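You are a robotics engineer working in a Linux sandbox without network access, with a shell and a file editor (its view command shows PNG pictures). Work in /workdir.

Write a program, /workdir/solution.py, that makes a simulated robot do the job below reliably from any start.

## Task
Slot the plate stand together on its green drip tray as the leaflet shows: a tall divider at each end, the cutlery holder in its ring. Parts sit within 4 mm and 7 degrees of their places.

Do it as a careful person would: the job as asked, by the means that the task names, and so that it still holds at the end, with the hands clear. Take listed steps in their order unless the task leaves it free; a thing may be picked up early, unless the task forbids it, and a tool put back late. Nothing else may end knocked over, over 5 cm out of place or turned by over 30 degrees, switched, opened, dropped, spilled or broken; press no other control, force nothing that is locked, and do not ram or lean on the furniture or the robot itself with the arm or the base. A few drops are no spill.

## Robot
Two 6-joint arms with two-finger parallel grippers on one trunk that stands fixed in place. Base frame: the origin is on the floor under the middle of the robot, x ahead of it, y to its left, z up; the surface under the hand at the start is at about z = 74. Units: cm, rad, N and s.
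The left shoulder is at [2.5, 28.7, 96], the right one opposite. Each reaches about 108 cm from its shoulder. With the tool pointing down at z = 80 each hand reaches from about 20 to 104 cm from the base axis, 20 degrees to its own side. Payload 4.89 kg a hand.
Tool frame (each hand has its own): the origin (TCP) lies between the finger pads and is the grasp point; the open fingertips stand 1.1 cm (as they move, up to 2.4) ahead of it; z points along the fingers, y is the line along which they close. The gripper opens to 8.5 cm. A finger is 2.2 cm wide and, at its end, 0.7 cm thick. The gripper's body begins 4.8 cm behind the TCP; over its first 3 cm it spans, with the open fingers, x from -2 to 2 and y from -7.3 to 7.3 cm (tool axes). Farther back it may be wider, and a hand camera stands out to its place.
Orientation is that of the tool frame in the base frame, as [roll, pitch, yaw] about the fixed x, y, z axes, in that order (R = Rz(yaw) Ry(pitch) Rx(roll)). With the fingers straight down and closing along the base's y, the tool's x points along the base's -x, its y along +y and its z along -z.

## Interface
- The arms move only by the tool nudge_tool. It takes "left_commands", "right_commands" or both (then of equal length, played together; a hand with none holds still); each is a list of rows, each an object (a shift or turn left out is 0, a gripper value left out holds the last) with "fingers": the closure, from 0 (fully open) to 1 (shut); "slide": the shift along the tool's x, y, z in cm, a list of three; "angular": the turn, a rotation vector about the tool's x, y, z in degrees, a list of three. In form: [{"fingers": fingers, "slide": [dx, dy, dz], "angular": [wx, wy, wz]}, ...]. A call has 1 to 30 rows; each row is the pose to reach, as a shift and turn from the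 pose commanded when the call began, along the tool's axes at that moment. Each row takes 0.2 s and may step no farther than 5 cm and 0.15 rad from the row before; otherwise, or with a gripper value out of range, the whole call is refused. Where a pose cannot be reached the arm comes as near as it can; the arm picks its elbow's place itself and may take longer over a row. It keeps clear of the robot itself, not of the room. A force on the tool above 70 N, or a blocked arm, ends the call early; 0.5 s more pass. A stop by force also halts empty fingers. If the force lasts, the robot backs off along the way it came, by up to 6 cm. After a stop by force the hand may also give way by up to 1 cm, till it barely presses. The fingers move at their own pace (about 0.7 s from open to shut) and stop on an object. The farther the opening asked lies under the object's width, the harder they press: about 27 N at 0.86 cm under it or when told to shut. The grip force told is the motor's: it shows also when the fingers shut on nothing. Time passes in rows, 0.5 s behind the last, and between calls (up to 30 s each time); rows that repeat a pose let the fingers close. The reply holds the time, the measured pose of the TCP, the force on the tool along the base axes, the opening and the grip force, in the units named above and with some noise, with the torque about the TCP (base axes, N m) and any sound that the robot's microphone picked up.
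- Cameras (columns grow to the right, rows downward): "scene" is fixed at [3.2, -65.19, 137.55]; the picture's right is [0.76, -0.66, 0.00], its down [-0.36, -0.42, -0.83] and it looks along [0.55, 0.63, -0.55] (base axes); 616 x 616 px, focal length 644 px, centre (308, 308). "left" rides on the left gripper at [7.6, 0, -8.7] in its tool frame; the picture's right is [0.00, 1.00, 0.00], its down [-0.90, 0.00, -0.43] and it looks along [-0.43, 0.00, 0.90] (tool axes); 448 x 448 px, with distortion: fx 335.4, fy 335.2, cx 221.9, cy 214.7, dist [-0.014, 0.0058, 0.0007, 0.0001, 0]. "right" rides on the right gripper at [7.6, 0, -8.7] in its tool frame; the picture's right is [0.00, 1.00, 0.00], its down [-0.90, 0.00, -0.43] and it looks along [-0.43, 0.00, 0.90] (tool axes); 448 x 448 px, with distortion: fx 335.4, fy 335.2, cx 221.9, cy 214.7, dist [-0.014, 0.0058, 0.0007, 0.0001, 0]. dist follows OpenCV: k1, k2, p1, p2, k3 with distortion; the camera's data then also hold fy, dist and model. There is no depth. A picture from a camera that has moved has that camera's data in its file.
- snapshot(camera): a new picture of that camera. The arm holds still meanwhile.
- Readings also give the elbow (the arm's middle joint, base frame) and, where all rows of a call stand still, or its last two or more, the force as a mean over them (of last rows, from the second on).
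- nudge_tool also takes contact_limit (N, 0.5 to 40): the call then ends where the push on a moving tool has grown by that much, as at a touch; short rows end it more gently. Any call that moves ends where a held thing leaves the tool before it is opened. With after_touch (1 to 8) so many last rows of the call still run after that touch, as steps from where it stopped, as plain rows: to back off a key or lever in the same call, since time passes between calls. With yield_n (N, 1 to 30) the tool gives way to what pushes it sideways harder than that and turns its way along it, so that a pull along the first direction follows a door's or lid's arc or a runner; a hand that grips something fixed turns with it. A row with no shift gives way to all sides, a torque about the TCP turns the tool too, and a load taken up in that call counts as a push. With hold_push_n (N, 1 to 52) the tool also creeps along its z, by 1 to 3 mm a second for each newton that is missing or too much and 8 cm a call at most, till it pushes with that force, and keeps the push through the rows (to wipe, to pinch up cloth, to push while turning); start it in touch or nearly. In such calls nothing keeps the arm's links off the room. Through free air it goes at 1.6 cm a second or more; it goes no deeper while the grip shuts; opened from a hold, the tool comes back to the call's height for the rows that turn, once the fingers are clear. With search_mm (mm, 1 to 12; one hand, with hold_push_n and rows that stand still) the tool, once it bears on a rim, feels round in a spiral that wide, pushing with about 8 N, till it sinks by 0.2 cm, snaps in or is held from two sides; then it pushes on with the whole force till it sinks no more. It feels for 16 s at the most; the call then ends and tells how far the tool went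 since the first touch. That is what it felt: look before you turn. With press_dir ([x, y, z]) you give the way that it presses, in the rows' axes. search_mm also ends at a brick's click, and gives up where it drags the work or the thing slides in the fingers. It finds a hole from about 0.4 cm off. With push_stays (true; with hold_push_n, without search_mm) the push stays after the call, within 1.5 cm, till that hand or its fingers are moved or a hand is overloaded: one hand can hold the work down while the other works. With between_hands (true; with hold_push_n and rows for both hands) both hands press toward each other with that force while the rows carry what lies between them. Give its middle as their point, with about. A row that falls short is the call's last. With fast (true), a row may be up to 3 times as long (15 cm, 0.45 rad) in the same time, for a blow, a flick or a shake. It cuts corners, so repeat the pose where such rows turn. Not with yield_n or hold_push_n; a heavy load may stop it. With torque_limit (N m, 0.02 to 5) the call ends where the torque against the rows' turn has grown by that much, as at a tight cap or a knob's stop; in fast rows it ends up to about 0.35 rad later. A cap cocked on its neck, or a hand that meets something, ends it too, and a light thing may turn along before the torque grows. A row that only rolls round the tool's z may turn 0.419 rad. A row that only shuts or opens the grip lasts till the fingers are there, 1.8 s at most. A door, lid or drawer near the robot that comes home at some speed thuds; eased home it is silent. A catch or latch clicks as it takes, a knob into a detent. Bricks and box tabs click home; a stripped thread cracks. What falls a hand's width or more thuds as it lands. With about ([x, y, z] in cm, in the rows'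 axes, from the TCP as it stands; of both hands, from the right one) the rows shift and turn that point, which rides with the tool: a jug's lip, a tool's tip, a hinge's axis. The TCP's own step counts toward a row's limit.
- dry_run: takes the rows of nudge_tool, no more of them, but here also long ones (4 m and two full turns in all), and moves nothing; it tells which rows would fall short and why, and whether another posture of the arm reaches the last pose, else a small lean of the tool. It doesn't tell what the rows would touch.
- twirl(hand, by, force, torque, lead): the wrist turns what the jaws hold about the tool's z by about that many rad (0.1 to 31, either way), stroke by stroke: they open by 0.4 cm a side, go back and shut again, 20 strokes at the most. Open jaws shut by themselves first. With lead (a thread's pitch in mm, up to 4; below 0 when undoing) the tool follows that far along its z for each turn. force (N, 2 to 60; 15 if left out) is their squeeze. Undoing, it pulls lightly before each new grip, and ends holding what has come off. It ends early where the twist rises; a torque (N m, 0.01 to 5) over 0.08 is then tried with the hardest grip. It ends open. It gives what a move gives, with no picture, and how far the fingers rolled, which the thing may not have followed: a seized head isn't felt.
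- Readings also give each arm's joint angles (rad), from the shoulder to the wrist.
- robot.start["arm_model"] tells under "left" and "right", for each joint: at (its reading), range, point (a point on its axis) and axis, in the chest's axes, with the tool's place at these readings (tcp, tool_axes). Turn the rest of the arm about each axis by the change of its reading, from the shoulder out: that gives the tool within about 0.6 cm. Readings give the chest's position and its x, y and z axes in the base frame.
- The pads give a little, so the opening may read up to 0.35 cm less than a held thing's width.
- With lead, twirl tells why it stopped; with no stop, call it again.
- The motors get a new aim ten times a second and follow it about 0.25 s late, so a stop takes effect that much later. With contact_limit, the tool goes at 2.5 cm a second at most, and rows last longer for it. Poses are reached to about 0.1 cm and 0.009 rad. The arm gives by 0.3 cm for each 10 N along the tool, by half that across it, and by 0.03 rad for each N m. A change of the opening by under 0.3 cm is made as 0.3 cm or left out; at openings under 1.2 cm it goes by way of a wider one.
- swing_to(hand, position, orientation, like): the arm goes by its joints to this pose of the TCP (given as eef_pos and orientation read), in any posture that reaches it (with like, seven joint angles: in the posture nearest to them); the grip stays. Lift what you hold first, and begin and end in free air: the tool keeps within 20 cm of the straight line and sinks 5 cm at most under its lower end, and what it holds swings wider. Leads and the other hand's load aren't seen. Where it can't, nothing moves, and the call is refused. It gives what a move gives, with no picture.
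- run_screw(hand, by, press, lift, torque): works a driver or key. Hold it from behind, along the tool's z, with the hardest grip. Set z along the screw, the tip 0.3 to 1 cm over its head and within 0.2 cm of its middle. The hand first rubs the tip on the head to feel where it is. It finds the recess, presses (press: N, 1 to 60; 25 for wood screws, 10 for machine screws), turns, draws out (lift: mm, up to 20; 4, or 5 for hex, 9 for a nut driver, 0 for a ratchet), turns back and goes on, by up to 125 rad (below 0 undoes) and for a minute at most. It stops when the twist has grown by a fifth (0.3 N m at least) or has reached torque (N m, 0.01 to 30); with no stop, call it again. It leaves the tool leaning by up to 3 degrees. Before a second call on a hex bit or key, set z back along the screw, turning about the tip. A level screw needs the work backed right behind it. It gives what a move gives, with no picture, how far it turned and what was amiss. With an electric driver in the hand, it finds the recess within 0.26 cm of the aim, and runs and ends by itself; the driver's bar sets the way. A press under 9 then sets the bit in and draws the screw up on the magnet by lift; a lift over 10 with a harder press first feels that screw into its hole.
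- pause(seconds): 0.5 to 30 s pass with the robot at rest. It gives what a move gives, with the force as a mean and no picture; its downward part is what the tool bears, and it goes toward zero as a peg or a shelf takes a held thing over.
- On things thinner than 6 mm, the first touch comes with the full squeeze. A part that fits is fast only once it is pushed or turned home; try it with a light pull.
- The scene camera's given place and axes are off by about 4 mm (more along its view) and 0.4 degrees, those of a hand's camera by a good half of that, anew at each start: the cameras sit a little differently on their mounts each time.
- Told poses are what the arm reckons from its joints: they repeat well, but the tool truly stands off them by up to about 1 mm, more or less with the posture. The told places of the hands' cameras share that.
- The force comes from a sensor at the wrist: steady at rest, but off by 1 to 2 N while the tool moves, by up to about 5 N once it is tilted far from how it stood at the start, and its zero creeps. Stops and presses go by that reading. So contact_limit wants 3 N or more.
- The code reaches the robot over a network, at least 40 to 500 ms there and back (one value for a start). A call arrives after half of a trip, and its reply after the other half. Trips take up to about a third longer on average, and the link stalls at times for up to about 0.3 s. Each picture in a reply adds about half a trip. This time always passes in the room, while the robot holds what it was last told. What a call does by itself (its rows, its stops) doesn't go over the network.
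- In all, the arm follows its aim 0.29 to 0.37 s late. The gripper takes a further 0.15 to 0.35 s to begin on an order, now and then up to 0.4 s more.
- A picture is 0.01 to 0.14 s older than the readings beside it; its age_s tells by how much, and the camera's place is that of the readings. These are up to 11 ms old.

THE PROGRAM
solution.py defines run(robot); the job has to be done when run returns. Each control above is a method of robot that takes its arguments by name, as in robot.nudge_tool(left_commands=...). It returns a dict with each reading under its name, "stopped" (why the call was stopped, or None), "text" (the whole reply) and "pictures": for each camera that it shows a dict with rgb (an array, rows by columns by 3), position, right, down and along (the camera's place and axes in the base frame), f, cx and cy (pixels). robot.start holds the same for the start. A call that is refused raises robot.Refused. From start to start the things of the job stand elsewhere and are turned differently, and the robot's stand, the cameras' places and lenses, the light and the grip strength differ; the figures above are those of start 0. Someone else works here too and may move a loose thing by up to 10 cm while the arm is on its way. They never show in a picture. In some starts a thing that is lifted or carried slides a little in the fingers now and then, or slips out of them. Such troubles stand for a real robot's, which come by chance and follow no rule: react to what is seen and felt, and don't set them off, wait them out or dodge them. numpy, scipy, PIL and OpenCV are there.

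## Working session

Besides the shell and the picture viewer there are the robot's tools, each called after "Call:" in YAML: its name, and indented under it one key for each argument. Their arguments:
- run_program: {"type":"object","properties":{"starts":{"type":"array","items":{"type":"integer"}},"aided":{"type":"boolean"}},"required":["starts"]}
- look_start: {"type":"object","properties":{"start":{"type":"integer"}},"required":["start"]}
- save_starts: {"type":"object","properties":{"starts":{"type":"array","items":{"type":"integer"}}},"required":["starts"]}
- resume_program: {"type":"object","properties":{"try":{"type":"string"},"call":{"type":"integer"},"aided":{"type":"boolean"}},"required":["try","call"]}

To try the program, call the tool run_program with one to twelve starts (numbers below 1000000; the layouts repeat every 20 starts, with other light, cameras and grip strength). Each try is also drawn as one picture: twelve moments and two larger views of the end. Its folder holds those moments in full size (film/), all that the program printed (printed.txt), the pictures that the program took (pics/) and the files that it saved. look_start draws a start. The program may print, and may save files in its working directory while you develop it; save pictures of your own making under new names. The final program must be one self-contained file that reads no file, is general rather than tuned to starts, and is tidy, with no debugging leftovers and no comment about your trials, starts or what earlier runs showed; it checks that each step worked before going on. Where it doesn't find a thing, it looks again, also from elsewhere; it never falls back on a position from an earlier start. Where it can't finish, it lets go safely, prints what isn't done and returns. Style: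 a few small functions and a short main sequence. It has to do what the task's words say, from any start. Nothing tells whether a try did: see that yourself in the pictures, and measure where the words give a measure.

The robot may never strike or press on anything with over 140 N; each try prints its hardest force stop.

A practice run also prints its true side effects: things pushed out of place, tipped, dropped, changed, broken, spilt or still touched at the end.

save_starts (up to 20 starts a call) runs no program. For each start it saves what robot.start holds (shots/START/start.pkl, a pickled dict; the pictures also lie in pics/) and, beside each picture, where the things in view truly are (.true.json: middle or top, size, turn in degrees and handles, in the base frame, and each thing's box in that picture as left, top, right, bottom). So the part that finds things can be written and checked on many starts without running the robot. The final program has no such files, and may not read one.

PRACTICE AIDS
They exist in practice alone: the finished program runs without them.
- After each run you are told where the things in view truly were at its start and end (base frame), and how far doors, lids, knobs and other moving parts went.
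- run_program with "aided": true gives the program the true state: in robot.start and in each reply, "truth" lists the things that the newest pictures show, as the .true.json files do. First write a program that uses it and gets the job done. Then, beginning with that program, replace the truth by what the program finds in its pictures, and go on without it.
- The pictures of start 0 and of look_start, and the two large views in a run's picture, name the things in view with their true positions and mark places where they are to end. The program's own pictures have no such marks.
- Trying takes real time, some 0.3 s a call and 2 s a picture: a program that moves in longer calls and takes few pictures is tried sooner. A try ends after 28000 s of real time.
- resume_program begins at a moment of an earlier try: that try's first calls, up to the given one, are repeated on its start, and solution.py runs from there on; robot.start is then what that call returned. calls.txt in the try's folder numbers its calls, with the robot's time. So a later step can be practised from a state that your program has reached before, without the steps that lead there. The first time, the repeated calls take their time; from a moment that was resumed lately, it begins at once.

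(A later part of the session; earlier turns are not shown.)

View /workdir/m0.png

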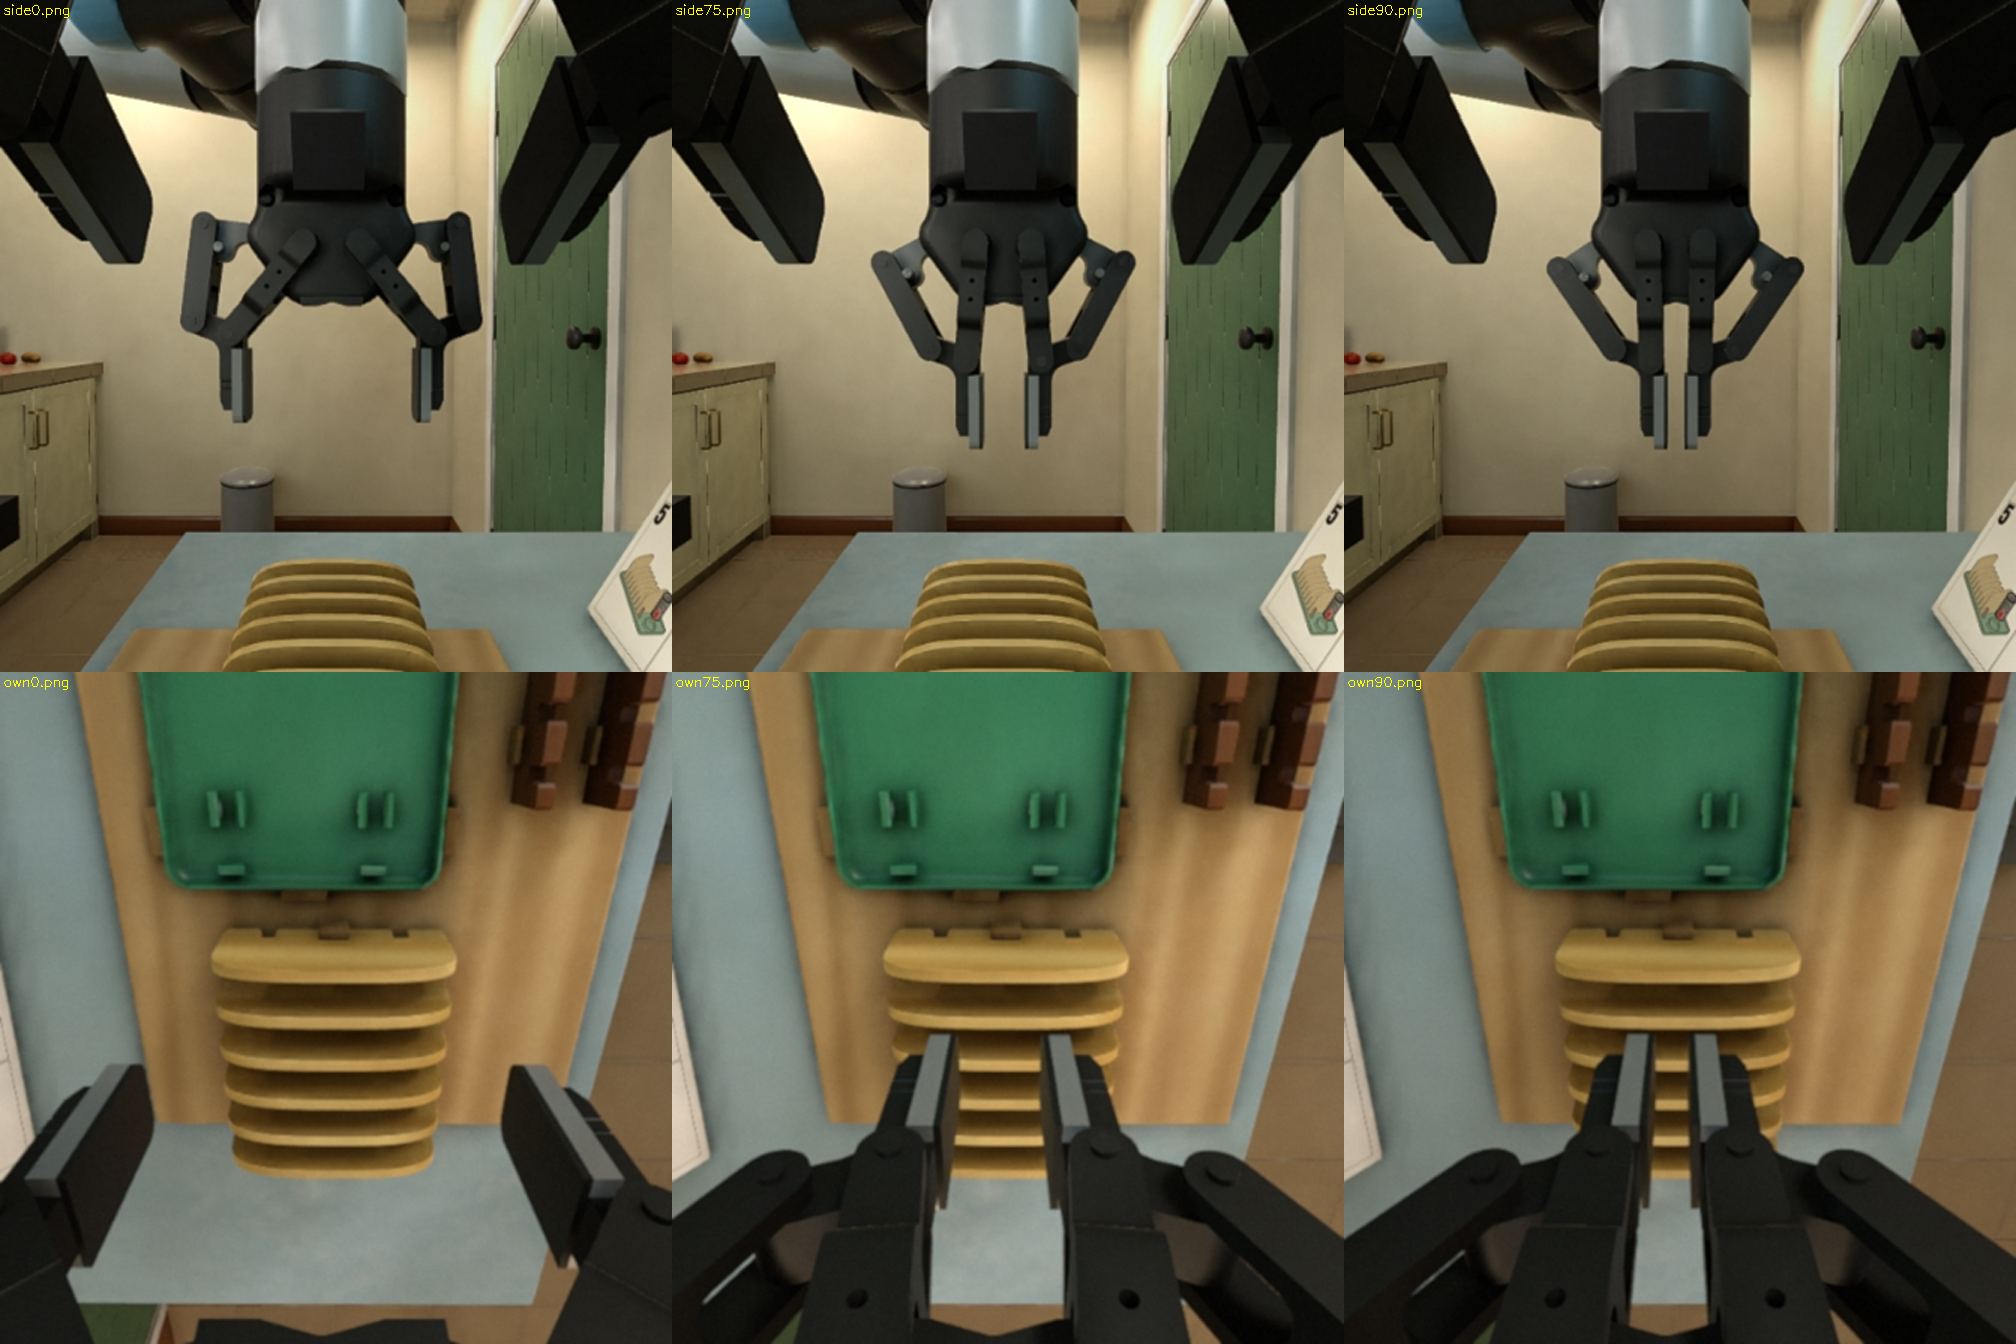

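```bash
cd /workdir; cat > dev/base.py <<'EOF'
import numpy as np, cv2, pickle
from scipy.spatial.transform import Rotation as Rot

def down(yaw=0.0, pitch=0.0, roll=0.0):
    return Rot.from_euler('z', yaw, degrees=True) * Rot.from_euler('y', -pitch, degrees=True) * Rot.from_euler('x', roll, degrees=True) * Rot.from_matrix(np.diag([-1., 1, -1]))

class Arm:
    def __init__(s, robot, side):
        s.r, s.side = robot, side
        s.read(robot.start); s.cp, s.cR = s.p, s.R
    def read(s, rep):
        s.rep = rep
        s.p = np.array(rep[s.side + '_eef_pos']); s.R = Rot.from_euler('xyz', rep[s.side + '_orientation'])
        s.f = np.array(rep[s.side + '_wrist_force']); s.gap = rep[s.side + '_finger_gap']
    def go(s, p, R=None, gap=None, step=4.0, hold=0, **kw):
        R = s.cR if R is None else R
        p = np.array(p, float)
        d = s.cR.inv().apply(p - s.cp); w = (s.cR.inv() * R).as_rotvec()
        n = int(max(1, np.ceil(np.linalg.norm(d) / step), np.ceil(np.linalg.norm(w) / 0.13)))
        rows = [dict(slide=(d * min(k, n) / n).tolist(), angular=np.degrees(w * min(k, n) / n).tolist()) for k in range(1, n + 1 + hold)]
        if gap is not None:
            for r in rows: r['fingers'] = float(np.clip(1 - gap / 8.5, 0, 1))
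        rep = s.r.nudge_tool(**{s.side + '_commands': rows}, **kw)
        s.read(rep)
        s.cp, s.cR = (s.p, s.R) if rep['stopped'] else (p, R)
        print(s.side, 'go', np.round(p, 2), 'err', np.round(s.p - p, 2), 'ang', np.round(np.degrees((s.R * R.inv()).as_rotvec()), 2), 'f', s.f, 'm', rep[s.side + '_moment'], 'gap', s.gap, rep[s.side + '_gripper_force'], rep['stopped'], 't', rep['t'], [l for l in rep['text'].split('\n') if not l.startswith(('left', 'right', 'chest', 't:'))])
        return rep
    def grip(s, gap):
        return s.go(s.cp, gap=gap)
    def snap(s, name):
        rep = s.r.snapshot(camera=s.side); s.read(rep)
        pic = rep['pictures'][s.side]
        pickle.dump(dict(pic=pic, p=s.p, R=s.R.as_matrix(), truth=rep.get('truth'), rep={k: v for k, v in rep.items() if k != 'pictures'}), open(name + '.pkl', 'wb'))
        cv2.imwrite(name + '.png', pic['rgb'][..., ::-1])
        return pic
    def look(s, name, target, dist, yaw=0, tilt=0):
        """camera looks at target from dist, its axis tilted from the vertical"""
        R = down(yaw, tilt - 25.5)
        cam = np.array(target) - dist * R.apply([-0.431, 0, 0.902])
        s.go(cam - R.apply([7.6, 0, -8.7]), R, hold=1)
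        return s.snap(name) if name else None
EOF
cat dev/base.py > solution.py; cat >> solution.py <<'EOF'
def show(arm, name, near):
    ts = [t for t in arm.rep['truth'] if t['name'] == name]
    if ts:
        t = min(ts, key=lambda t: np.linalg.norm(np.array(t['centre']) - near))
        print('   TRUTH', t)
        return t

def run(robot):
    L, R = Arm(robot, 'left'), Arm(robot, 'right')
    T = robot.start['truth']
    tray = np.array([t for t in T if t['name'] == 'drip tray'][0]['centre']); tray[2] = 75.2
    L.go([55, tray[1] + 42, 105], down())
    def job(A, name, src, dst, top, depth, yaw, tag, opening=2.2, short=0.0):
        Rt = down(yaw)
        zt = top + 2.4 - depth
        A.go([src[0], src[1], 75.2 + zt + 8], Rt, gap=opening, hold=1)
        A.go([src[0], src[1], 75.2 + zt], contact_limit=8, step=1.0)
        A.grip(0)
        A.snap(tag + 'g')
        A.go([src[0], src[1], 75.2 + zt + 13])
        show(A, name, A.p)
        A.go([dst[0], dst[1], 75.2 + zt + 13])
        A.go([dst[0], dst[1], 75.2 + zt + 6], hold=1)
        A.snap(tag + 'h')
        show(A, name, A.p)
        A.go([dst[0], dst[1], 75.2 + zt - 0.3 + short], contact_limit=6, step=0.3)
        A.go(A.cp, hold=2)
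        show(A, name, A.p)
        A.grip(1.6 if opening < 5 else 7.5)
        A.go([dst[0], dst[1], 75.2 + zt + 13])
        A.snap(tag + 'd')
        show(A, name, np.r_[dst[:2], 78])
    for i, (dx, ex) in enumerate([(-13.5, 4.5), (-18, -4.5)]):
        job(R, 'slotted rail', tray + [dx, 0, 0], tray + [ex, 3.6, 0], 4.4, 3.0, 90, 'rail%d' % i, 2.6)
    for i, (dy, ey) in enumerate([(-22.5, 14.1), (-27, -6.9)]):
        job(R, 'tall divider', tray + [2, dy, 0], tray + [0, ey, 0], 11.5, 3.0, 0, 'tall%d' % i, 2.6)
    R.go([55, tray[1] - 42, 105], down())
    L.go([55, tray[1] + 21, 105], down())
    for i in range(6):
        end = i in (0, 5)
        job(L, 'low divider', tray + [-2, 21 + 3 * i, 0], tray + [0, -3.9 + 3 * i, 0], 7.5, 1.5 if end else 3.0, 0, 'low%d' % i, 1.7)
    L.go([55, tray[1] + 42, 105], down())
    R.look('cup', tray + [-15, -27, 5], 30, 0, 10)
    cup = show(R, 'cutlery holder', R.p)
    job(R, 'cutlery holder', cup['centre'], tray + [0, -13.3, 0], 9.5, 3.0, 90, 'cup', 8.5)
EOF
```

```text
(no output)
```

Call:
run_program:
  starts: [0]
  aided: true

```text
start 0: the program crashed; ended at 13 s after 5 calls; force stops 0; side effects: pr rail0 is still touched; picture: runs/005_start0/film.png
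truly, at the start (base frame, cm): slotted rail middle [50.3, -7.0, 77.4], turned -90.0 degrees; slotted rail middle [45.8, -7.0, 77.4], turned -90.0 degrees; low divider middle [61.8, 29.0, 78.9], turned -90.0 degrees; low divider middle [61.8, 26.0, 78.9], turned -90.0 degrees; low divider middle [61.8, 23.0, 78.9], turned -90.0 degrees; low divider middle [61.8, 20.0, 78.9], turned -90.0 degrees; low divider middle [61.8, 17.0, 78.9], turned -90.0 degrees; low divider middle [61.8, 14.0, 78.9], turned -90.0 degrees; tall divider middle [65.8, -29.5, 80.9], turned -90.0 degrees; tall divider middle [65.8, -34.0, 80.9], turned -90.0 degrees; cutlery holder middle [44.5, -34.9, 79.9], turned -4.0 degrees; plate stand board middle [59.8, -7.0, 75.9], turned -90.0 degrees; drip tray middle [63.8, -7.0, 76.1], turned -90.0 degrees; plate stand leaflet middle [95.9, 13.6, 87.3], turned -96.0 degrees
truly, at the end (base frame, cm): slotted rail middle [50.3, -7.0, 77.4], turned -90.0 degrees; slotted rail middle [45.8, -7.0, 77.4], turned -90.0 degrees; low divider middle [61.8, 29.0, 78.9], turned -90.0 degrees; low divider middle [61.8, 26.0, 78.9], turned -90.0 degrees; low divider middle [61.8, 23.0, 78.9], turned -90.0 degrees; low divider middle [61.8, 20.0, 78.9], turned -90.0 degrees; low divider middle [61.8, 17.0, 78.9], turned -90.0 degrees; low divider middle [61.8, 14.0, 78.9], turned -90.0 degrees; tall divider middle [65.8, -29.5, 80.9], turned -90.0 degrees; tall divider middle [65.8, -34.0, 80.9], turned -90.0 degrees; cutlery holder middle [44.5, -34.9, 79.9], turned -4.0 degrees; plate stand board middle [59.8, -7.0, 75.9], turned -90.0 degrees; drip tray middle [63.8, -7.0, 76.1], turned -90.0 degrees
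left go [ 55.  35. 105.] err [ 0.04  0.02 -0.01] ang [-0.21  0.   -0.03] f [-0.2 -1.  -0.5] m [0.15, -0.02, 0.0] gap 8.51 0.1 None t 2.1 []
right go [50.3 -7.  87. ] err [-0.03  0.06  0.  ] ang [-0.23 -0.02 -0.13] f [-0.1 -0.3  0.1] m [0.04, -0.03, 0.01] gap 2.55 0.2 None t 5.9 []
right go [50.3 -7.  79. ] err [-0.02  0.03  0.03] ang [-0.11  0.03 -0.18] f [-0.1  0.   0.2] m [0.02, 0.01, 0.01] gap 2.55 0.1 None t 10.2 []
right go [50.3 -7.  79. ] err [-0.02  0.03  0.02] ang [-0.11  0.03 -0.18] f [-0.1 -0.2  0.2] m [0.05, 0.0, 0.0] gap 0.99 26.8 None t 11.8 []
Traceback (most recent call last):
  File "solution.py", line 75, in run
    job(R, 'slotted rail', tray + [dx, 0, 0], tray + [ex, 3.6, 0], 4.4, 3.0, 90, 'rail%d' % i, 2.6)
    ~~~^^^^^^^^^^^^^^^^^^^^^^^^^^^^^^^^^^^^^^^^^^^^^^^^^^^^^^^^^^^^^^^^^^^^^^^^^^^^^^^^^^^^^^^^^^^^
  File "solution.py", line 60, in job
    A.snap(tag + 'g')
    ~~~~~~^^^^^^^^^^^
  File "solution.py", line 31, in snap
    rep = s.r.snapshot(camera=s.side); s.read(rep)
                                       ~~~~~~^^^^^
  File "solution.py", line 13, in read
    s.p = np.array(rep[s.side + '_eef_pos']); s.R = Rot.from_euler('xyz', rep[s.side + '_orientation'])
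                   ~~~^^^^^^^^^^^^^^^^^^^^^
KeyError: 'right_eef_pos'
```

```bash
cd /workdir; sed -i "s/rep = s.r.snapshot(camera=s.side); s.read(rep)/rep = s.r.snapshot(camera=s.side); s.rep['truth'] = rep.get('truth')/" dev/base.py solution.py
```

```text
(no output)
```

Call:
run_program:
  starts: [0]
  aided: true

```text
start 0: the program ran to its end; ended at 306 s after 149 calls; force stops 0; side effects: none; picture: runs/006_start0/film.png
truly, at the start (base frame, cm): slotted rail middle [50.3, -7.0, 77.4], turned -90.0 degrees; slotted rail middle [45.8, -7.0, 77.4], turned -90.0 degrees; low divider middle [61.8, 29.0, 78.9], turned -90.0 degrees; low divider middle [61.8, 26.0, 78.9], turned -90.0 degrees; low divider middle [61.8, 23.0, 78.9], turned -90.0 degrees; low divider middle [61.8, 20.0, 78.9], turned -90.0 degrees; low divider middle [61.8, 17.0, 78.9], turned -90.0 degrees; low divider middle [61.8, 14.0, 78.9], turned -90.0 degrees; tall divider middle [65.8, -29.5, 80.9], turned -90.0 degrees; tall divider middle [65.8, -34.0, 80.9], turned -90.0 degrees; cutlery holder middle [44.5, -34.9, 79.9], turned -4.0 degrees; plate stand board middle [59.8, -7.0, 75.9], turned -90.0 degrees; drip tray middle [63.8, -7.0, 76.1], turned -90.0 degrees; plate stand leaflet middle [95.9, 13.6, 87.3], turned -96.0 degrees
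truly, at the end (base frame, cm): slotted rail middle [50.3, -6.9, 77.4], turned -90.0 degrees; slotted rail middle [59.3, -3.4, 77.8], turned -90.0 degrees; low divider middle [64.0, 4.1, 79.8], turned -90.0 degrees; low divider middle [64.0, 1.1, 79.8], turned -90.0 degrees; low divider middle [64.0, -1.9, 79.8], turned -90.0 degrees; low divider middle [64.0, -4.9, 79.8], turned -90.0 degrees; low divider middle [64.0, -7.8, 79.8], turned -90.0 degrees; low divider middle [63.4, 14.0, 78.9], turned -90.0 degrees; tall divider middle [64.1, 7.1, 81.8], turned -90.0 degrees; tall divider middle [64.1, -13.9, 81.8], turned -90.0 degrees; cutlery holder middle [63.6, -20.3, 80.3], turned -4.0 degrees; drip tray middle [63.8, -7.0, 76.1], turned -90.0 degrees; plate stand board middle [59.8, -7.0, 75.9], turned -90.0 degrees
1 0.0 None t 276.6 []
   TRUTH {'name': 'cutlery holder', 'centre': [44.5, -34.9, 79.9], 'size': [5.8, 5.8, 9.5], 'yaw': -4.0, 'tilt': 0, 'foot_top_z': [75.2, 84.7]}
right go [ 44.5 -34.9  92.1] err [-0.23  0.02 -0.  ] ang [-0.17  0.02 -0.13] f [ 0.  -0.1  0.2] m [0.02, 0.01, 0.0] gap 8.51 0.1 None t 281.0 []
right go [ 44.5 -34.9  84.1] err [-0.25  0.04  0.05] ang [-0.17  0.02 -0.13] f [-0.5  0.   0. ] m [0.02, -0.08, 0.03] gap 8.51 0.0 None t 285.2 []
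right go [ 44.5 -34.9  84.1] err [-0.24  0.04  0.07] ang [-0.17  0.02 -0.13] f [-0.3  0.   0.1] m [0.0, -0.05, 0.02] gap 5.8 27.1 None t 287.6 []
right go [ 44.5 -34.9  97.1] err [-0.2   0.02  0.06] ang [-0.17  0.02 -0.13] f [ 0.  -0.1 -1.2] m [0.03, -0.01, -0.03] gap 5.8 26.8 None t 290.0 []
   TRUTH {'name': 'cutlery holder', 'centre': [44.3, -34.9, 93.0], 'size': [5.8, 5.8, 9.5], 'yaw': -4.0, 'tilt': 1, 'foot_top_z': [88.2, 97.8]}
right go [ 63.8 -20.3  97.1] err [-0.22  0.06  0.03] ang [-0.17  0.02 -0.13] f [-0.3 -0.1 -1.2] m [0.01, -0.04, 0.0] gap 5.8 27.0 None t 292.5 []
right go [ 63.8 -20.3  90.1] err [-0.18  0.02 -0.05] ang [-0.17  0.02 -0.13] f [-0.2  0.1 -0.5] m [-0.01, -0.04, 0.03] gap 5.8 27.2 None t 294.2 []
   TRUTH {'name': 'cutlery holder', 'centre': [63.7, -20.3, 85.9], 'size': [5.8, 5.8, 9.5], 'yaw': -4.0, 'tilt': 1, 'foot_top_z': [81.1, 90.7]}
right go [ 63.8 -20.3  83.8] err [-0.21  0.01  0.7 ] ang [-0.17  0.02 -0.13] f [ 0.   0.  -0.6] m [0.01, -0.01, 0.03] gap 5.8 25.8 stopped in row 21 (right hand): the force on the tool changed by as much as was asked; the commanded pose now lies on the row's line, as far along as the tool got t 299.9 ["stopped in row 21 (right hand): the force on the tool changed by as much as was asked; the commanded pose now lies on the row's line, as far along as the tool got"]
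right go [ 63.59 -20.29  84.5 ] err [0.02 0.   0.02] ang [0. 0. 0.] f [ 0.2  0.1 -0.4] m [-0.01, 0.04, 0.03] gap 5.8 26.4 None t 301.6 []
   TRUTH {'name': 'cutlery holder', 'centre': [63.6, -20.3, 80.4], 'size': [5.8, 5.8, 9.5], 'yaw': -4.0, 'tilt': 1, 'foot_top_z': [75.6, 85.2]}
right go [ 63.59 -20.29  84.5 ] err [0.02 0.   0.02] ang [0. 0. 0.] f [0.  0.1 0.2] m [-0.01, 0.0, 0.04] gap 7.52 0.0 None t 303.3 []
right go [ 63.8 -20.3  97.1] err [-0.04 -0.02  0.11] ang [0. 0. 0.] f [ 0.  -0.1 -0.3] m [0.02, -0.01, 0.0] gap 7.52 0.0 None t 305.1 []
   TRUTH {'name': 'cutlery holder', 'centre': [63.6, -20.3, 80.3], 'size': [5.8, 5.8, 9.5], 'yaw': -4.0, 'tilt': 0, 'foot_top_z': [75.6, 85.1]}
```

```bash
cd /workdir/runs/006_start0; sed -e "s/; the commanded pose now lies.*got t/ t/" -e 's/\["stopped in row.*//' -e "s/'size'.*'yaw'/yaw/" printed.txt | cut -c1-260 | head -120
```

```text
left go [ 55.  35. 105.] err [0.03 0.01 0.04] ang [-0.21  0.   -0.03] f [ 0.  -0.7 -0.5] m [0.1, 0.01, 0.0] gap 8.51 0.1 None t 2.1 []
right go [50.3 -7.  87. ] err [-0.06  0.03 -0.03] ang [-0.11 -0.02 -0.01] f [ 0.2 -0.3  0. ] m [0.05, 0.0, 0.01] gap 2.55 0.2 None t 5.9 []
right go [50.3 -7.  79. ] err [-0.02  0.03  0.01] ang [-0.11 -0.02 -0.13] f [ 0.  -0.1  0.5] m [0.02, 0.01, 0.02] gap 2.55 0.1 None t 10.2 []
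right go [50.3 -7.  79. ] err [-0.02  0.03  0.  ] ang [-0.11 -0.02 -0.13] f [-0.2  0.1  0.3] m [-0.03, 0.0, 0.02] gap 0.99 27.1 None t 11.8 []
right go [50.3 -7.  92. ] err [-0.04 -0.03 -0.52] ang [-0.11 -0.09 -0.13] f [ 0.2 -0.2 -0.8] m [0.05, 0.05, -0.03] gap 0.0 22.2 stopped in row 4 (right hand): the held thing left the tool; the commanded pose is now the measured one t 14.3 ['stopped in row 4 (r
   TRUTH {'name': 'slotted rail', 'centre': [50.3, -6.9, 77.4], yaw: -90.0, 'tilt': 0, 'foot_top_z': [75.2, 79.6]}
right go [68.3 -3.4 92. ] err [ 0.05  0.   -0.01] ang [ 0.    0.18 -0.  ] f [-0.1  0.1 -0.3] m [-0.01, -0.03, -0.01] gap 0.0 21.8 None t 16.3 []
right go [68.3 -3.4 85. ] err [-0.02 -0.02 -0.01] ang [ 0.    0.07 -0.  ] f [0.4 0.  0.1] m [-0.02, 0.07, 0.02] gap 0.0 21.9 None t 18.0 []
   TRUTH {'name': 'slotted rail', 'centre': [50.3, -6.9, 77.4], yaw: -90.0, 'tilt': 0, 'foot_top_z': [75.2, 79.6]}
right go [68.3 -3.4 78.7] err [ 0.03 -0.02  0.  ] ang [ 0.    0.07 -0.  ] f [0.  0.4 0.2] m [-0.06, -0.01, 0.02] gap 0.0 22.0 None t 24.0 []
right go [68.3 -3.4 78.7] err [ 0.04 -0.01  0.  ] ang [ 0.    0.07 -0.  ] f [0.1 0.3 0.2] m [-0.05, 0.0, 0.02] gap 0.0 21.8 None t 25.6 []
   TRUTH {'name': 'slotted rail', 'centre': [50.3, -6.9, 77.4], yaw: -90.0, 'tilt': 0, 'foot_top_z': [75.2, 79.6]}
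right go [68.3 -3.4 78.7] err [ 0.04 -0.01  0.  ] ang [ 0.    0.07 -0.  ] f [0.3 0.3 0.1] m [-0.05, 0.03, 0.02] gap 1.61 0.1 None t 27.4 []
right go [68.3 -3.4 92. ] err [ 0.   -0.02  0.02] ang [0. 0. 0.] f [-0.4  0.2 -0.4] m [-0.02, -0.03, -0.02] gap 1.61 0.1 None t 29.3 []
   TRUTH {'name': 'slotted rail', 'centre': [50.3, -6.9, 77.4], yaw: -90.0, 'tilt': 0, 'foot_top_z': [75.2, 79.6]}
right go [45.8 -7.  87. ] err [0.   0.01 0.  ] ang [-0.11 -0.09 -0.13] f [ 0.  -0.2 -0.4] m [0.06, 0.03, 0.01] gap 2.6 0.0 None t 32.3 []
right go [45.8 -7.  79. ] err [-0.01 -0.06  0.01] ang [-0.11 -0.02 -0.13] f [-0.1 -0.3  0.1] m [0.03, 0.0, 0.01] gap 2.6 0.2 None t 36.6 []
right go [45.8 -7.  79. ] err [-0.02 -0.06  0.01] ang [-0.11 -0.02 -0.13] f [-0.5 -0.1  1.5] m [0.01, 0.07, 0.02] gap 0.99 26.8 None t 38.5 []
right go [45.8 -7.  92. ] err [-0.01 -0.03  0.  ] ang [-0.11 -0.02 -0.13] f [ 0.1 -0.1 -1.3] m [0.02, 0.02, -0.02] gap 0.99 26.9 None t 40.9 []
   TRUTH {'name': 'slotted rail', 'centre': [45.8, -7.0, 90.4], yaw: -90.0, 'tilt': 0, 'foot_top_z': [88.2, 92.6]}
right go [59.3 -3.4 92. ] err [-0.04 -0.06 -0.06] ang [-0.11 -0.02 -0.13] f [ 0.1 -0.2 -0.8] m [0.01, 0.03, -0.01] gap 0.99 27.6 None t 42.8 []
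right go [59.3 -3.4 85. ] err [ 0.01 -0.07 -0.02] ang [-0.11 -0.02 -0.13] f [ 0.3  0.  -0.5] m [0.0, 0.06, 0.0] gap 0.99 26.4 None t 44.5 []
   TRUTH {'name': 'slotted rail', 'centre': [59.3, -3.4, 83.4], yaw: -90.0, 'tilt': 0, 'foot_top_z': [81.2, 85.6]}
right go [59.3 -3.4 78.7] err [0.04 0.02 0.71] ang [-0.11 -0.02 -0.13] f [-0.2  0.   0.4] m [0.01, -0.02, 0.02] gap 0.99 26.6 stopped in row 21 (right hand): the force on the tool changed by as much as was asked t 50.3 
right go [59.34 -3.38 79.41] err [-0.01  0.   -0.01] ang [0. 0. 0.] f [-0.5 -0.1  0.9] m [-0.08, 0.01, -0.02] gap 0.99 26.3 None t 51.9 []
   TRUTH {'name': 'slotted rail', 'centre': [59.3, -3.3, 77.8], yaw: -90.0, 'tilt': 0, 'foot_top_z': [75.6, 80.0]}
right go [59.34 -3.38 79.41] err [0. 0. 0.] ang [0. 0. 0.] f [ 0.2  0.2 -0.2] m [-0.02, 0.02, 0.01] gap 1.61 0.0 None t 53.5 []
right go [59.3 -3.4 92. ] err [-0.07 -0.07 -0.03] ang [0. 0. 0.] f [ 0.2 -0.1 -0.5] m [0.02, 0.05, -0.01] gap 1.63 0.0 None t 55.4 []
   TRUTH {'name': 'slotted rail', 'centre': [59.3, -3.3, 77.8], yaw: -90.0, 'tilt': 0, 'foot_top_z': [75.6, 80.0]}
right go [ 65.8 -29.5  94.1] err [ 0.02 -0.08 -0.1 ] ang [ 0.26 -0.11  0.38] f [ 0.1  0.  -0.6] m [0.01, 0.02, 0.01] gap 2.65 0.0 None t 59.9 []
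right go [ 65.8 -29.5  86.1] err [ 0.06 -0.08 -0.07] ang [ 0.26 -0.11  0.49] f [0.1 0.3 0. ] m [-0.03, 0.02, 0.01] gap 2.6 0.2 None t 64.1 []
right go [ 65.8 -29.5  86.1] err [ 0.05 -0.08 -0.08] ang [ 0.21 -0.11 -0.03] f [0.  0.2 0. ] m [-0.01, -0.02, 0.0] gap 0.81 26.9 None t 65.8 []
right go [ 65.8 -29.5  99.1] err [ 0.03 -0.07 -0.1 ] ang [ 0.26 -0.11 -0.03] f [ 0.3 -0.2 -1.1] m [0.04, 0.06, -0.01] gap 0.81 26.3 None t 68.1 []
   TRUTH {'name': 'tall divider', 'centre': [65.8, -29.5, 94.0], yaw: -90.0, 'tilt': 0, 'foot_top_z': [88.2, 99.7]}
right go [63.8  7.1 99.1] err [-0.07 -0.08 -0.04] ang [ 0.21 -0.11 -0.03] f [-0.3  0.3 -1.1] m [-0.04, -0.06, 0.0] gap 0.81 26.9 None t 71.2 []
right go [63.8  7.1 92.1] err [-0.1   0.01 -0.  ] ang [ 0.26 -0.23 -0.03] f [ 0.1 -0.1 -0.7] m [0.02, 0.06, 0.01] gap 0.81 26.9 None t 72.8 []
   TRUTH {'name': 'tall divider', 'centre': [63.7, 7.1, 86.6], yaw: -90.0, 'tilt': 0, 'foot_top_z': [80.8, 92.3]}
right go [63.8  7.1 85.8] err [-0.01  0.02  1.84] ang [ 0.26 -0.   -0.03] f [1.1 0.5 0.5] m [-0.03, 0.02, 0.01] gap 0.81 27.1 stopped in row 18 (right hand): the force on the tool changed by as much as was asked t 77.9 
right go [63.79  7.12 87.64] err [-0.03 -0.08  0.  ] ang [-0.   -0.11 -0.06] f [1.2 0.9 0.2] m [0.04, -0.08, 0.0] gap 0.81 27.1 None t 79.6 []
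   TRUTH {'name': 'tall divider', 'centre': [63.7, 7.1, 82.1], yaw: -90.0, 'tilt': 0, 'foot_top_z': [76.4, 87.9]}
right go [63.79  7.12 87.64] err [-0.02 -0.07  0.  ] ang [-0.35  0.23 -0.06] f [0.  0.1 0.1] m [-0.02, 0.03, 0.02] gap 1.61 0.2 None t 81.2 []
right go [63.8  7.1 99.1] err [-0.03 -0.04  0.05] ang [-0.29  0.23 -0.06] f [-0.2 -0.2 -0.2] m [0.02, 0.0, -0.02] gap 1.61 0.1 None t 83.0 []
   TRUTH {'name': 'tall divider', 'centre': [64.2, 7.1, 81.8], yaw: -90.0, 'tilt': 4, 'foot_top_z': [75.6, 88.1]}
right go [ 65.8 -34.   94.1] err [ 0.1  -0.03  0.05] ang [-0.02  0.23 -0.09] f [ 0.3  0.1 -0.5] m [-0.01, 0.08, 0.01] gap 2.6 0.0 None t 87.0 []
right go [ 65.8 -34.   86.1] err [ 0.13 -0.02  0.06] ang [-0.02  0.23 -0.09] f [0.2 0.2 0.5] m [0.0, 0.05, 0.01] gap 2.6 0.0 None t 91.4 []
right go [ 65.8 -34.   86.1] err [ 0.13 -0.02  0.08] ang [-0.03  0.17  0.38] f [-0.2  0.2  0.7] m [-0.02, 0.04, 0.01] gap 0.81 27.3 None t 93.1 []
right go [ 65.8 -34.   99.1] err [ 0.08 -0.01  0.12] ang [-0.03  0.29  0.38] f [ 0.2  0.  -1.2] m [0.0, 0.02, -0.01] gap 0.81 27.1 None t 95.6 []
   TRUTH {'name': 'tall divider', 'centre': [65.8, -34.0, 94.0], yaw: -90.0, 'tilt': 0, 'foot_top_z': [88.2, 99.7]}
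right go [ 63.8 -13.9  99.1] err [ 0.01 -0.01  0.05] ang [-0.09  0.17  0.38] f [ 0.5 -0.4 -0.7] m [0.09, 0.04, 0.0] gap 0.81 27.1 None t 97.9 []
right go [ 63.8 -13.9  92.1] err [ 0.04 -0.03  0.02] ang [-0.03  0.17  0.38] f [ 0.1 -0.1 -1.3] m [0.03, 0.03, 0.0] gap 0.81 27.2 None t 99.6 []
   TRUTH {'name': 'tall divider', 'centre': [63.7, -14.0, 86.9], yaw: -90.0, 'tilt': 0, 'foot_top_z': [81.1, 92.6]}
right go [ 63.8 -13.9  85.8] err [ 0.12 -0.04  1.52] ang [-0.03  0.17  0.38] f [ 1.  -0.1  0.5] m [0.05, 0.03, 0.01] gap 0.81 26.8 stopped in row 19 (right hand): the force on the tool changed by as much as was asked t 104.8 
right go [ 63.92 -13.94  87.32] err [-0.05 -0.01  0.01] ang [ 0.   -0.11 -0.  ] f [ 0.7 -0.2 -0.6] m [0.08, -0.12, -0.01] gap 0.81 26.3 None t 106.6 []
   TRUTH {'name': 'tall divider', 'centre': [63.7, -14.0, 82.1], yaw: -90.0, 'tilt': 0, 'foot_top_z': [76.3, 87.9]}
right go [ 63.92 -13.94  87.32] err [-0.05 -0.01  0.01] ang [ 0.   -0.11 -0.  ] f [-0.2 -0.3 -0.2] m [0.07, -0.03, 0.0] gap 1.61 0.2 None t 108.3 []
right go [ 63.8 -13.9  99.1] err [-0.15  0.    0.03] ang [ 0.   -0.11 -0.  ] f [ 0.   0.  -0.4] m [0.01, 0.02, -0.01] gap 1.61 0.1 None t 110.1 []
   TRUTH {'name': 'tall divider', 'centre': [64.2, -14.0, 81.8], yaw: -90.0, 'tilt': 4, 'foot_top_z': [75.6, 88.1]}
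right go [ 55. -49. 105.] err [-0.3   0.01  0.  ] ang [0.09 0.   0.02] f [-0.1  0.1 -0.3] m [0.0, 0.0, -0.02] gap 1.61 0.0 None t 113.6 []
left go [ 55.  14. 105.] err [-0.01 -0.06  0.04] ang [0.21 0.11 0.02] f [0.3 0.4 0.3] m [-0.07, 0.06, -0.02] gap 8.51 0.1 None t 115.9 []
left go [61.8 14.  91.6] err [ 0.   -0.02  0.08] ang [-0.21 -0.    0.02] f [ 0.4 -0.5 -0.3] m [0.07, 0.06, -0.01] gap 1.73 0.0 None t 118.0 []
left go [61.8 14.  83.6] err [ 0.02 -0.04 -0.01] ang [-0.21 -0.    0.02] f [-0.2 -0.4  0.2] m [0.04, -0.03, 0.0] gap 1.73 0.1 None t 122.3 []
left go [61.8 14.  83.6] err [ 0.02 -0.03 -0.02] ang [-0.21 -0.    0.02] f [-0.5 -0.7  0.5] m [0.09, -0.04, 0.0] gap 0.81 27.0 None t 124.0 []
left go [61.8 14.  96.6] err [ 0.05 -0.03  0.02] ang [ 0.03 -0.   -0.02] f [ 0.5 -0.6 -0.3] m [0.08, 0.07, -0.02] gap 0.0 19.7 stopped in row 4 (left hand): the held thing left the tool; the commanded pose is now the measured one t 126.2 ['stopped in row 4 (le
   TRUTH {'name': 'low divider', 'centre': [63.4, 14.0, 78.9], yaw: -90.0, 'tilt': 0, 'foot_top_z': [75.2, 82.7]}
left go [ 63.8 -10.9  96.6] err [-0.03 -0.04  0.04] ang [ 0.17  0.11 -0.  ] f [ 0.1  0.1 -0.3] m [-0.03, 0.02, -0.01] gap 0.0 19.6 None t 128.7 []
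left go [ 63.8 -10.9  89.6] err [ 0.04 -0.03 -0.  ] ang [-0.07  0.11 -0.01] f [-1.  -0.4  0.5] m [0.06, -0.15, 0.01] gap 0.0 19.4 None t 130.3 []
   TRUTH {'name': 'low divider', 'centre': [63.4, 14.0, 78.9], yaw: -90.0, 'tilt': 0, 'foot_top_z': [75.2, 82.7]}
left go [ 63.8 -10.9  83.3] err [ 0.04 -0.05  2.29] ang [-0.13  0.11 -0.01] f [0.4 0.  0.4] m [-0.03, 0.08, -0.01] gap 0.0 20.2 stopped in row 17 (left hand): the force on the tool changed by as much as was asked t 135.2 
left go [ 63.84 -10.95  85.59] err [-0.01  0.    0.01] ang [ 0.06 -0.   -0.  ] f [ 0.5  0.2 -0.2] m [-0.04, 0.07, 0.0] gap 0.0 20.2 None t 136.8 []
   TRUTH {'name': 'low divider', 'centre': [63.4, 14.0, 78.9], yaw: -90.0, 'tilt': 0, 'foot_top_z': [75.2, 82.7]}
left go [ 63.84 -10.95  85.59] err [0.01 0.05 0.04] ang [-0.11  0.    0.06] f [0.3 2.1 1.9] m [-0.14, 0.04, -0.04] gap 1.56 0.1 None t 138.5 []
left go [ 63.8 -10.9  96.6] err [-0.12  0.02 -0.04] ang [ 0.07 -0.11  0.01] f [-0.8  0.6 -0.2] m [-0.11, -0.11, -0.02] gap 1.61 0.1 None t 140.4 []
   TRUTH {'name': 'low divider', 'centre': [63.4, 14.0, 78.9], yaw: -90.0, 'tilt': 0, 'foot_top_z': [75.2, 82.7]}
left go [61.8 17.  90.1] err [-0.07  0.05  0.05] ang [ 0.02 -0.23  0.02] f [-0.5  0.1  0.2] m [-0.02, -0.07, -0.01] gap 1.61 0.0 None t 143.8 []
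left go [61.8 17.  82.1] err [-0.05  0.    0.04] ang [ 0.09 -0.23  0.02] f [-0.1  0.   1.3] m [-0.02, -0.02, -0.01] gap 1.61 0.1 None t 148.0 []
left go [61.8 17.  82.1] err [-0.05  0.    0.04] ang [ 0.09 -0.23  0.02] f [-1.2  0.2  2.9] m [-0.07, -0.11, -0.03] gap 0.81 26.9 None t 149.7 []
left go [61.8 17.  95.1] err [-0.07  0.02  0.06] ang [ 0.09 -0.23  0.02] f [-0.1  0.5 -0.4] m [-0.08, -0.02, -0.04] gap 0.81 27.6 None t 152.2 []
   TRUTH {'name': 'low divider', 'centre': [61.8, 17.0, 92.0], yaw: -90.0, 'tilt': 0, 'foot_top_z': [88.2, 95.7]}
left go [63.8 -7.9 95.1] err [-0.07 -0.02 -0.02] ang [ 0.09 -0.23  0.02] f [-0.5  0.3 -0.7] m [-0.06, -0.06, -0.03] gap 0.81 26.8 None t 154.6 []
left go [63.8 -7.9 88.1] err [-0.06  0.   -0.02] ang [ 0.09 -0.23  0.02] f [-0.1  0.1 -1.1] m [-0.02, -0.01, -0.01] gap 0.81 26.6 None t 156.3 []
   TRUTH {'name': 'low divider', 'centre': [63.8, -7.9, 84.0], yaw: -90.0, 'tilt': 0, 'foot_top_z': [80.2, 87.7]}
left go [63.8 -7.9 81.8] err [-0.05  0.01  2.32] ang [ 0.09  0.11 -0.09] f [ 0.7  0.2 -0.1] m [-0.08, 0.0, 0.02] gap 0.81 27.1 stopped in row 16 (left hand): the force on the tool changed by as much as was asked t 161.0 
left go [63.75 -7.89 84.12] err [0.   0.   0.02] ang [0. 0. 0.] f [ 0.   0.4 -0.2] m [-0.06, -0.02, 0.0] gap 0.81 27.2 None t 162.6 []
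   TRUTH {'name': 'low divider', 'centre': [63.7, -7.9, 80.1], yaw: -90.0, 'tilt': 1, 'foot_top_z': [76.2, 84.0]}
left go [63.75 -7.89 84.12] err [0.03 0.03 0.02] ang [0. 0. 0.] f [ 0.1 -0.3  0. ] m [0.05, 0.04, -0.02] gap 1.61 0.0 None t 164.1 []
left go [63.8 -7.9 95.1] err [-0.03  0.06  0.04] ang [0. 0. 0.] f [ 0.  -0.1  0.3] m [0.0, -0.01, -0.01] gap 1.61 0.1 None t 165.8 []
   TRUTH {'name': 'low divider', 'centre': [63.9, -7.8, 79.8], yaw: -90.0, 'tilt': 4, 'foot_top_z': [75.6, 84.1]}
left go [61.8 20.  90.1] err [-0.01  0.07  0.02] ang [ 0.21 -0.23 -0.09] f [-0.2 -0.9  0.4] m [0.11, -0.03, -0.02] gap 1.61 0.0 None t 169.3 []
left go [61.8 20.  82.1] err [-0.01  0.03  0.05] ang [ 0.21 -0.23 -0.09] f [0.1 1.  0.4] m [-0.17, 0.02, 0.0] gap 1.61 0.1 None t 173.5 []
left go [61.8 20.  82.1] err [-0.01  0.03  0.04] ang [ 0.21 -0.23 -0.09] f [0.2 0.1 0.4] m [-0.13, 0.03, 0.01] gap 0.81 26.9 None t 175.2 []
left go [61.8 20.  95.1] err [-0.06  0.06  0.08] ang [ 0.21 -0.23 -0.09] f [-0.3  0.  -0.4] m [-0.01, -0.05, -0.01] gap 0.81 26.8 None t 177.6 []
   TRUTH {'name': 'low divider', 'centre': [61.7, 20.1, 92.0], yaw: -90.0, 'tilt': 0, 'foot_top_z': [88.2, 95.7]}
left go [63.8 -4.9 95.1] err [-0.08  0.    0.08] ang [ 0.21 -0.23 -0.09] f [ 0.  -0.2  0.1] m [0.01, 0.01, -0.01] gap 0.81 26.9 None t 180.1 []
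left go [63.8 -4.9 88.1] err [-0.01  0.02  0.07] ang [ 0.21 -0.34 -0.09] f [0.3 0.5 0.1] m [-0.1, 0.06, 0.0] gap 0.81 26.7 None t 181.9 []
   TRUTH {'name': 'low divider', 'centre': [63.8, -4.9, 85.0], yaw: -90.0, 'tilt': 0, 'foot_top_z': [81.2, 88.7]}
left go [63.8 -4.9 81.8] err [0.   0.   1.44] ang [ 0.21  0.11 -0.21] f [ 0.3  0.9 -1. ] m [-0.14, -0.05, 0.0] gap 0.81 26.8 stopped in row 19 (left hand): the force on the tool changed by as much as was asked t 187.3 
left go [63.8  -4.9  83.24] err [0.   0.   0.04] ang [0. 0. 0.] f [ 0.1  0.9 -0.5] m [-0.14, -0.02, 0.0] gap 0.81 26.7 None t 189.0 []
   TRUTH {'name': 'low divider', 'centre': [63.8, -4.9, 80.1], yaw: -90.0, 'tilt': 1, 'foot_top_z': [76.2, 84.0]}
left go [63.8  -4.9  83.24] err [-0.01  0.    0.02] ang [-0.3  -0.29  0.41] f [-0.3 -0.3  0.4] m [0.04, -0.04, 0.01] gap 1.61 0.3 None t 190.7 []
left go [63.8 -4.9 95.1] err [-0.06  0.05  0.04] ang [-0.3  -0.29  0.41] f [ 0.5  0.1 -0.9] m [-0.05, 0.07, 0.0] gap 1.61 0.1 None t 192.5 []
   TRUTH {'name': 'low divider', 'centre': [64.0, -4.9, 79.8], yaw: -90.0, 'tilt': 4, 'foot_top_z': [75.6, 84.1]}
left go [61.8 23.  90.1] err [-0.14  0.03 -0.02] ang [-0.09 -0.17  0.21] f [ 0.2 -0.7  0.1] m [0.08, 0.02, -0.02] gap 1.61 0.0 None t 196.0 []
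left go [61.8 23.  82.1] err [-0.11  0.01 -0.05] ang [-0.09 -0.17  0.21] f [ 0.5 -0.4  0.2] m [0.05, 0.05, 0.0] gap 1.61 0.1 None t 200.3 []
left go [61.8 23.  82.1] err [-0.11  0.01 -0.03] ang [-0.09 -0.17  0.21] f [-0.2  0.   1.3] m [0.0, 0.16, -0.01] gap 0.81 26.8 None t 202.1 []
left go [61.8 23.  95.1] err [-0.21  0.05 -0.04] ang [-0.09 -0.17  0.21] f [ 0.2 -0.2 -0.7] m [0.01, 0.04, -0.01] gap 0.81 27.2 None t 204.4 []
   TRUTH {'name': 'low divider', 'centre': [61.7, 23.1, 91.9], yaw: -90.0, 'tilt': 0, 'foot_top_z': [88.2, 95.7]}
left go [63.8 -1.9 95.1] err [-0.07  0.08 -0.05] ang [ 0.03 -0.11  0.21] f [ 0.1  0.4 -0.5] m [-0.07, 0.02, -0.02] gap 0.81 26.5 None t 206.8 []
left go [63.8 -1.9 88.1] err [-0.04  0.06  0.05] ang [-0.32 -0.4   0.2 ] f [ 0.  -0.2 -0.4] m [0.0, -0.02, 0.01] gap 0.81 27.3 None t 208.5 []
   TRUTH {'name': 'low divider', 'centre': [63.9, -1.8, 85.1], yaw: -90.0, 'tilt': 0, 'foot_top_z': [81.3, 88.8]}
left go [63.8 -1.9 81.8] err [-0.02  0.06  1.43] ang [-0.26 -0.    0.21] f [ 0.4  0.6 -0.4] m [-0.1, 0.06, -0.01] gap 0.81 26.7 stopped in row 19 (left hand): the force on the tool changed by as much as was asked t 213.8 
left go [63.78 -1.84 83.23] err [-0.01  0.    0.02] ang [0. 0. 0.] f [ 0.7  0.4 -0.5] m [-0.06, 0.02, -0.02] gap 0.81 26.9 None t 215.4 []
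   TRUTH {'name': 'low divider', 'centre': [63.9, -1.8, 80.1], yaw: -90.0, 'tilt': 1, 'foot_top_z': [76.3, 84.0]}
left go [63.78 -1.84 83.23] err [ 0.06 -0.07  0.  ] ang [ 0.36 -0.29  0.  ] f [0.3 0.  0.4] m [-0.02, 0.03, -0.01] gap 1.61 0.1 None t 217.1 []
left go [63.8 -1.9 95.1] err [-0.08 -0.03  0.03] ang [ 0.36 -0.29  0.  ] f [ 0.2  0.2 -0.4] m [-0.03, 0.02, -0.01] gap 1.61 0.1 None t 218.7 []
   TRUTH {'name': 'low divider', 'centre': [64.0, -1.9, 79.8], yaw: -90.0, 'tilt': 4, 'foot_top_z': [75.6, 84.1]}
left go [61.8 26.  90.1] err [-0.07 -0.01  0.06] ang [ 0.02 -0.29  0.21] f [0.4 0.  0.3] m [-0.02, 0.03, 0.01] gap 1.61 0.0 None t 222.1 []
left go [61.8 26.  82.1] err [-0.04 -0.04  0.06] ang [ 0.09 -0.29  0.21] f [ 0.3 -0.3 -0.4] m [0.01, 0.03, 0.0] gap 1.61 0.1 None t 226.3 []
left go [61.8 26.  82.1] err [-0.05 -0.04  0.05] ang [ 0.09 -0.29  0.21] f [-0.2 -0.2 -0.3] m [0.01, 0.04, -0.01] gap 0.81 26.8 None t 228.0 []
left go [61.8 26.  95.1] err [-0.1  -0.03  0.04] ang [ 0.09 -0.29  0.21] f [ 0.3  0.4 -0.1] m [-0.08, 0.06, -0.01] gap 0.81 26.0 None t 230.3 []
   TRUTH {'name': 'low divider', 'centre': [61.7, 26.0, 91.9], yaw: -90.0, 'tilt': 0, 'foot_top_z': [88.2, 95.7]}
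```

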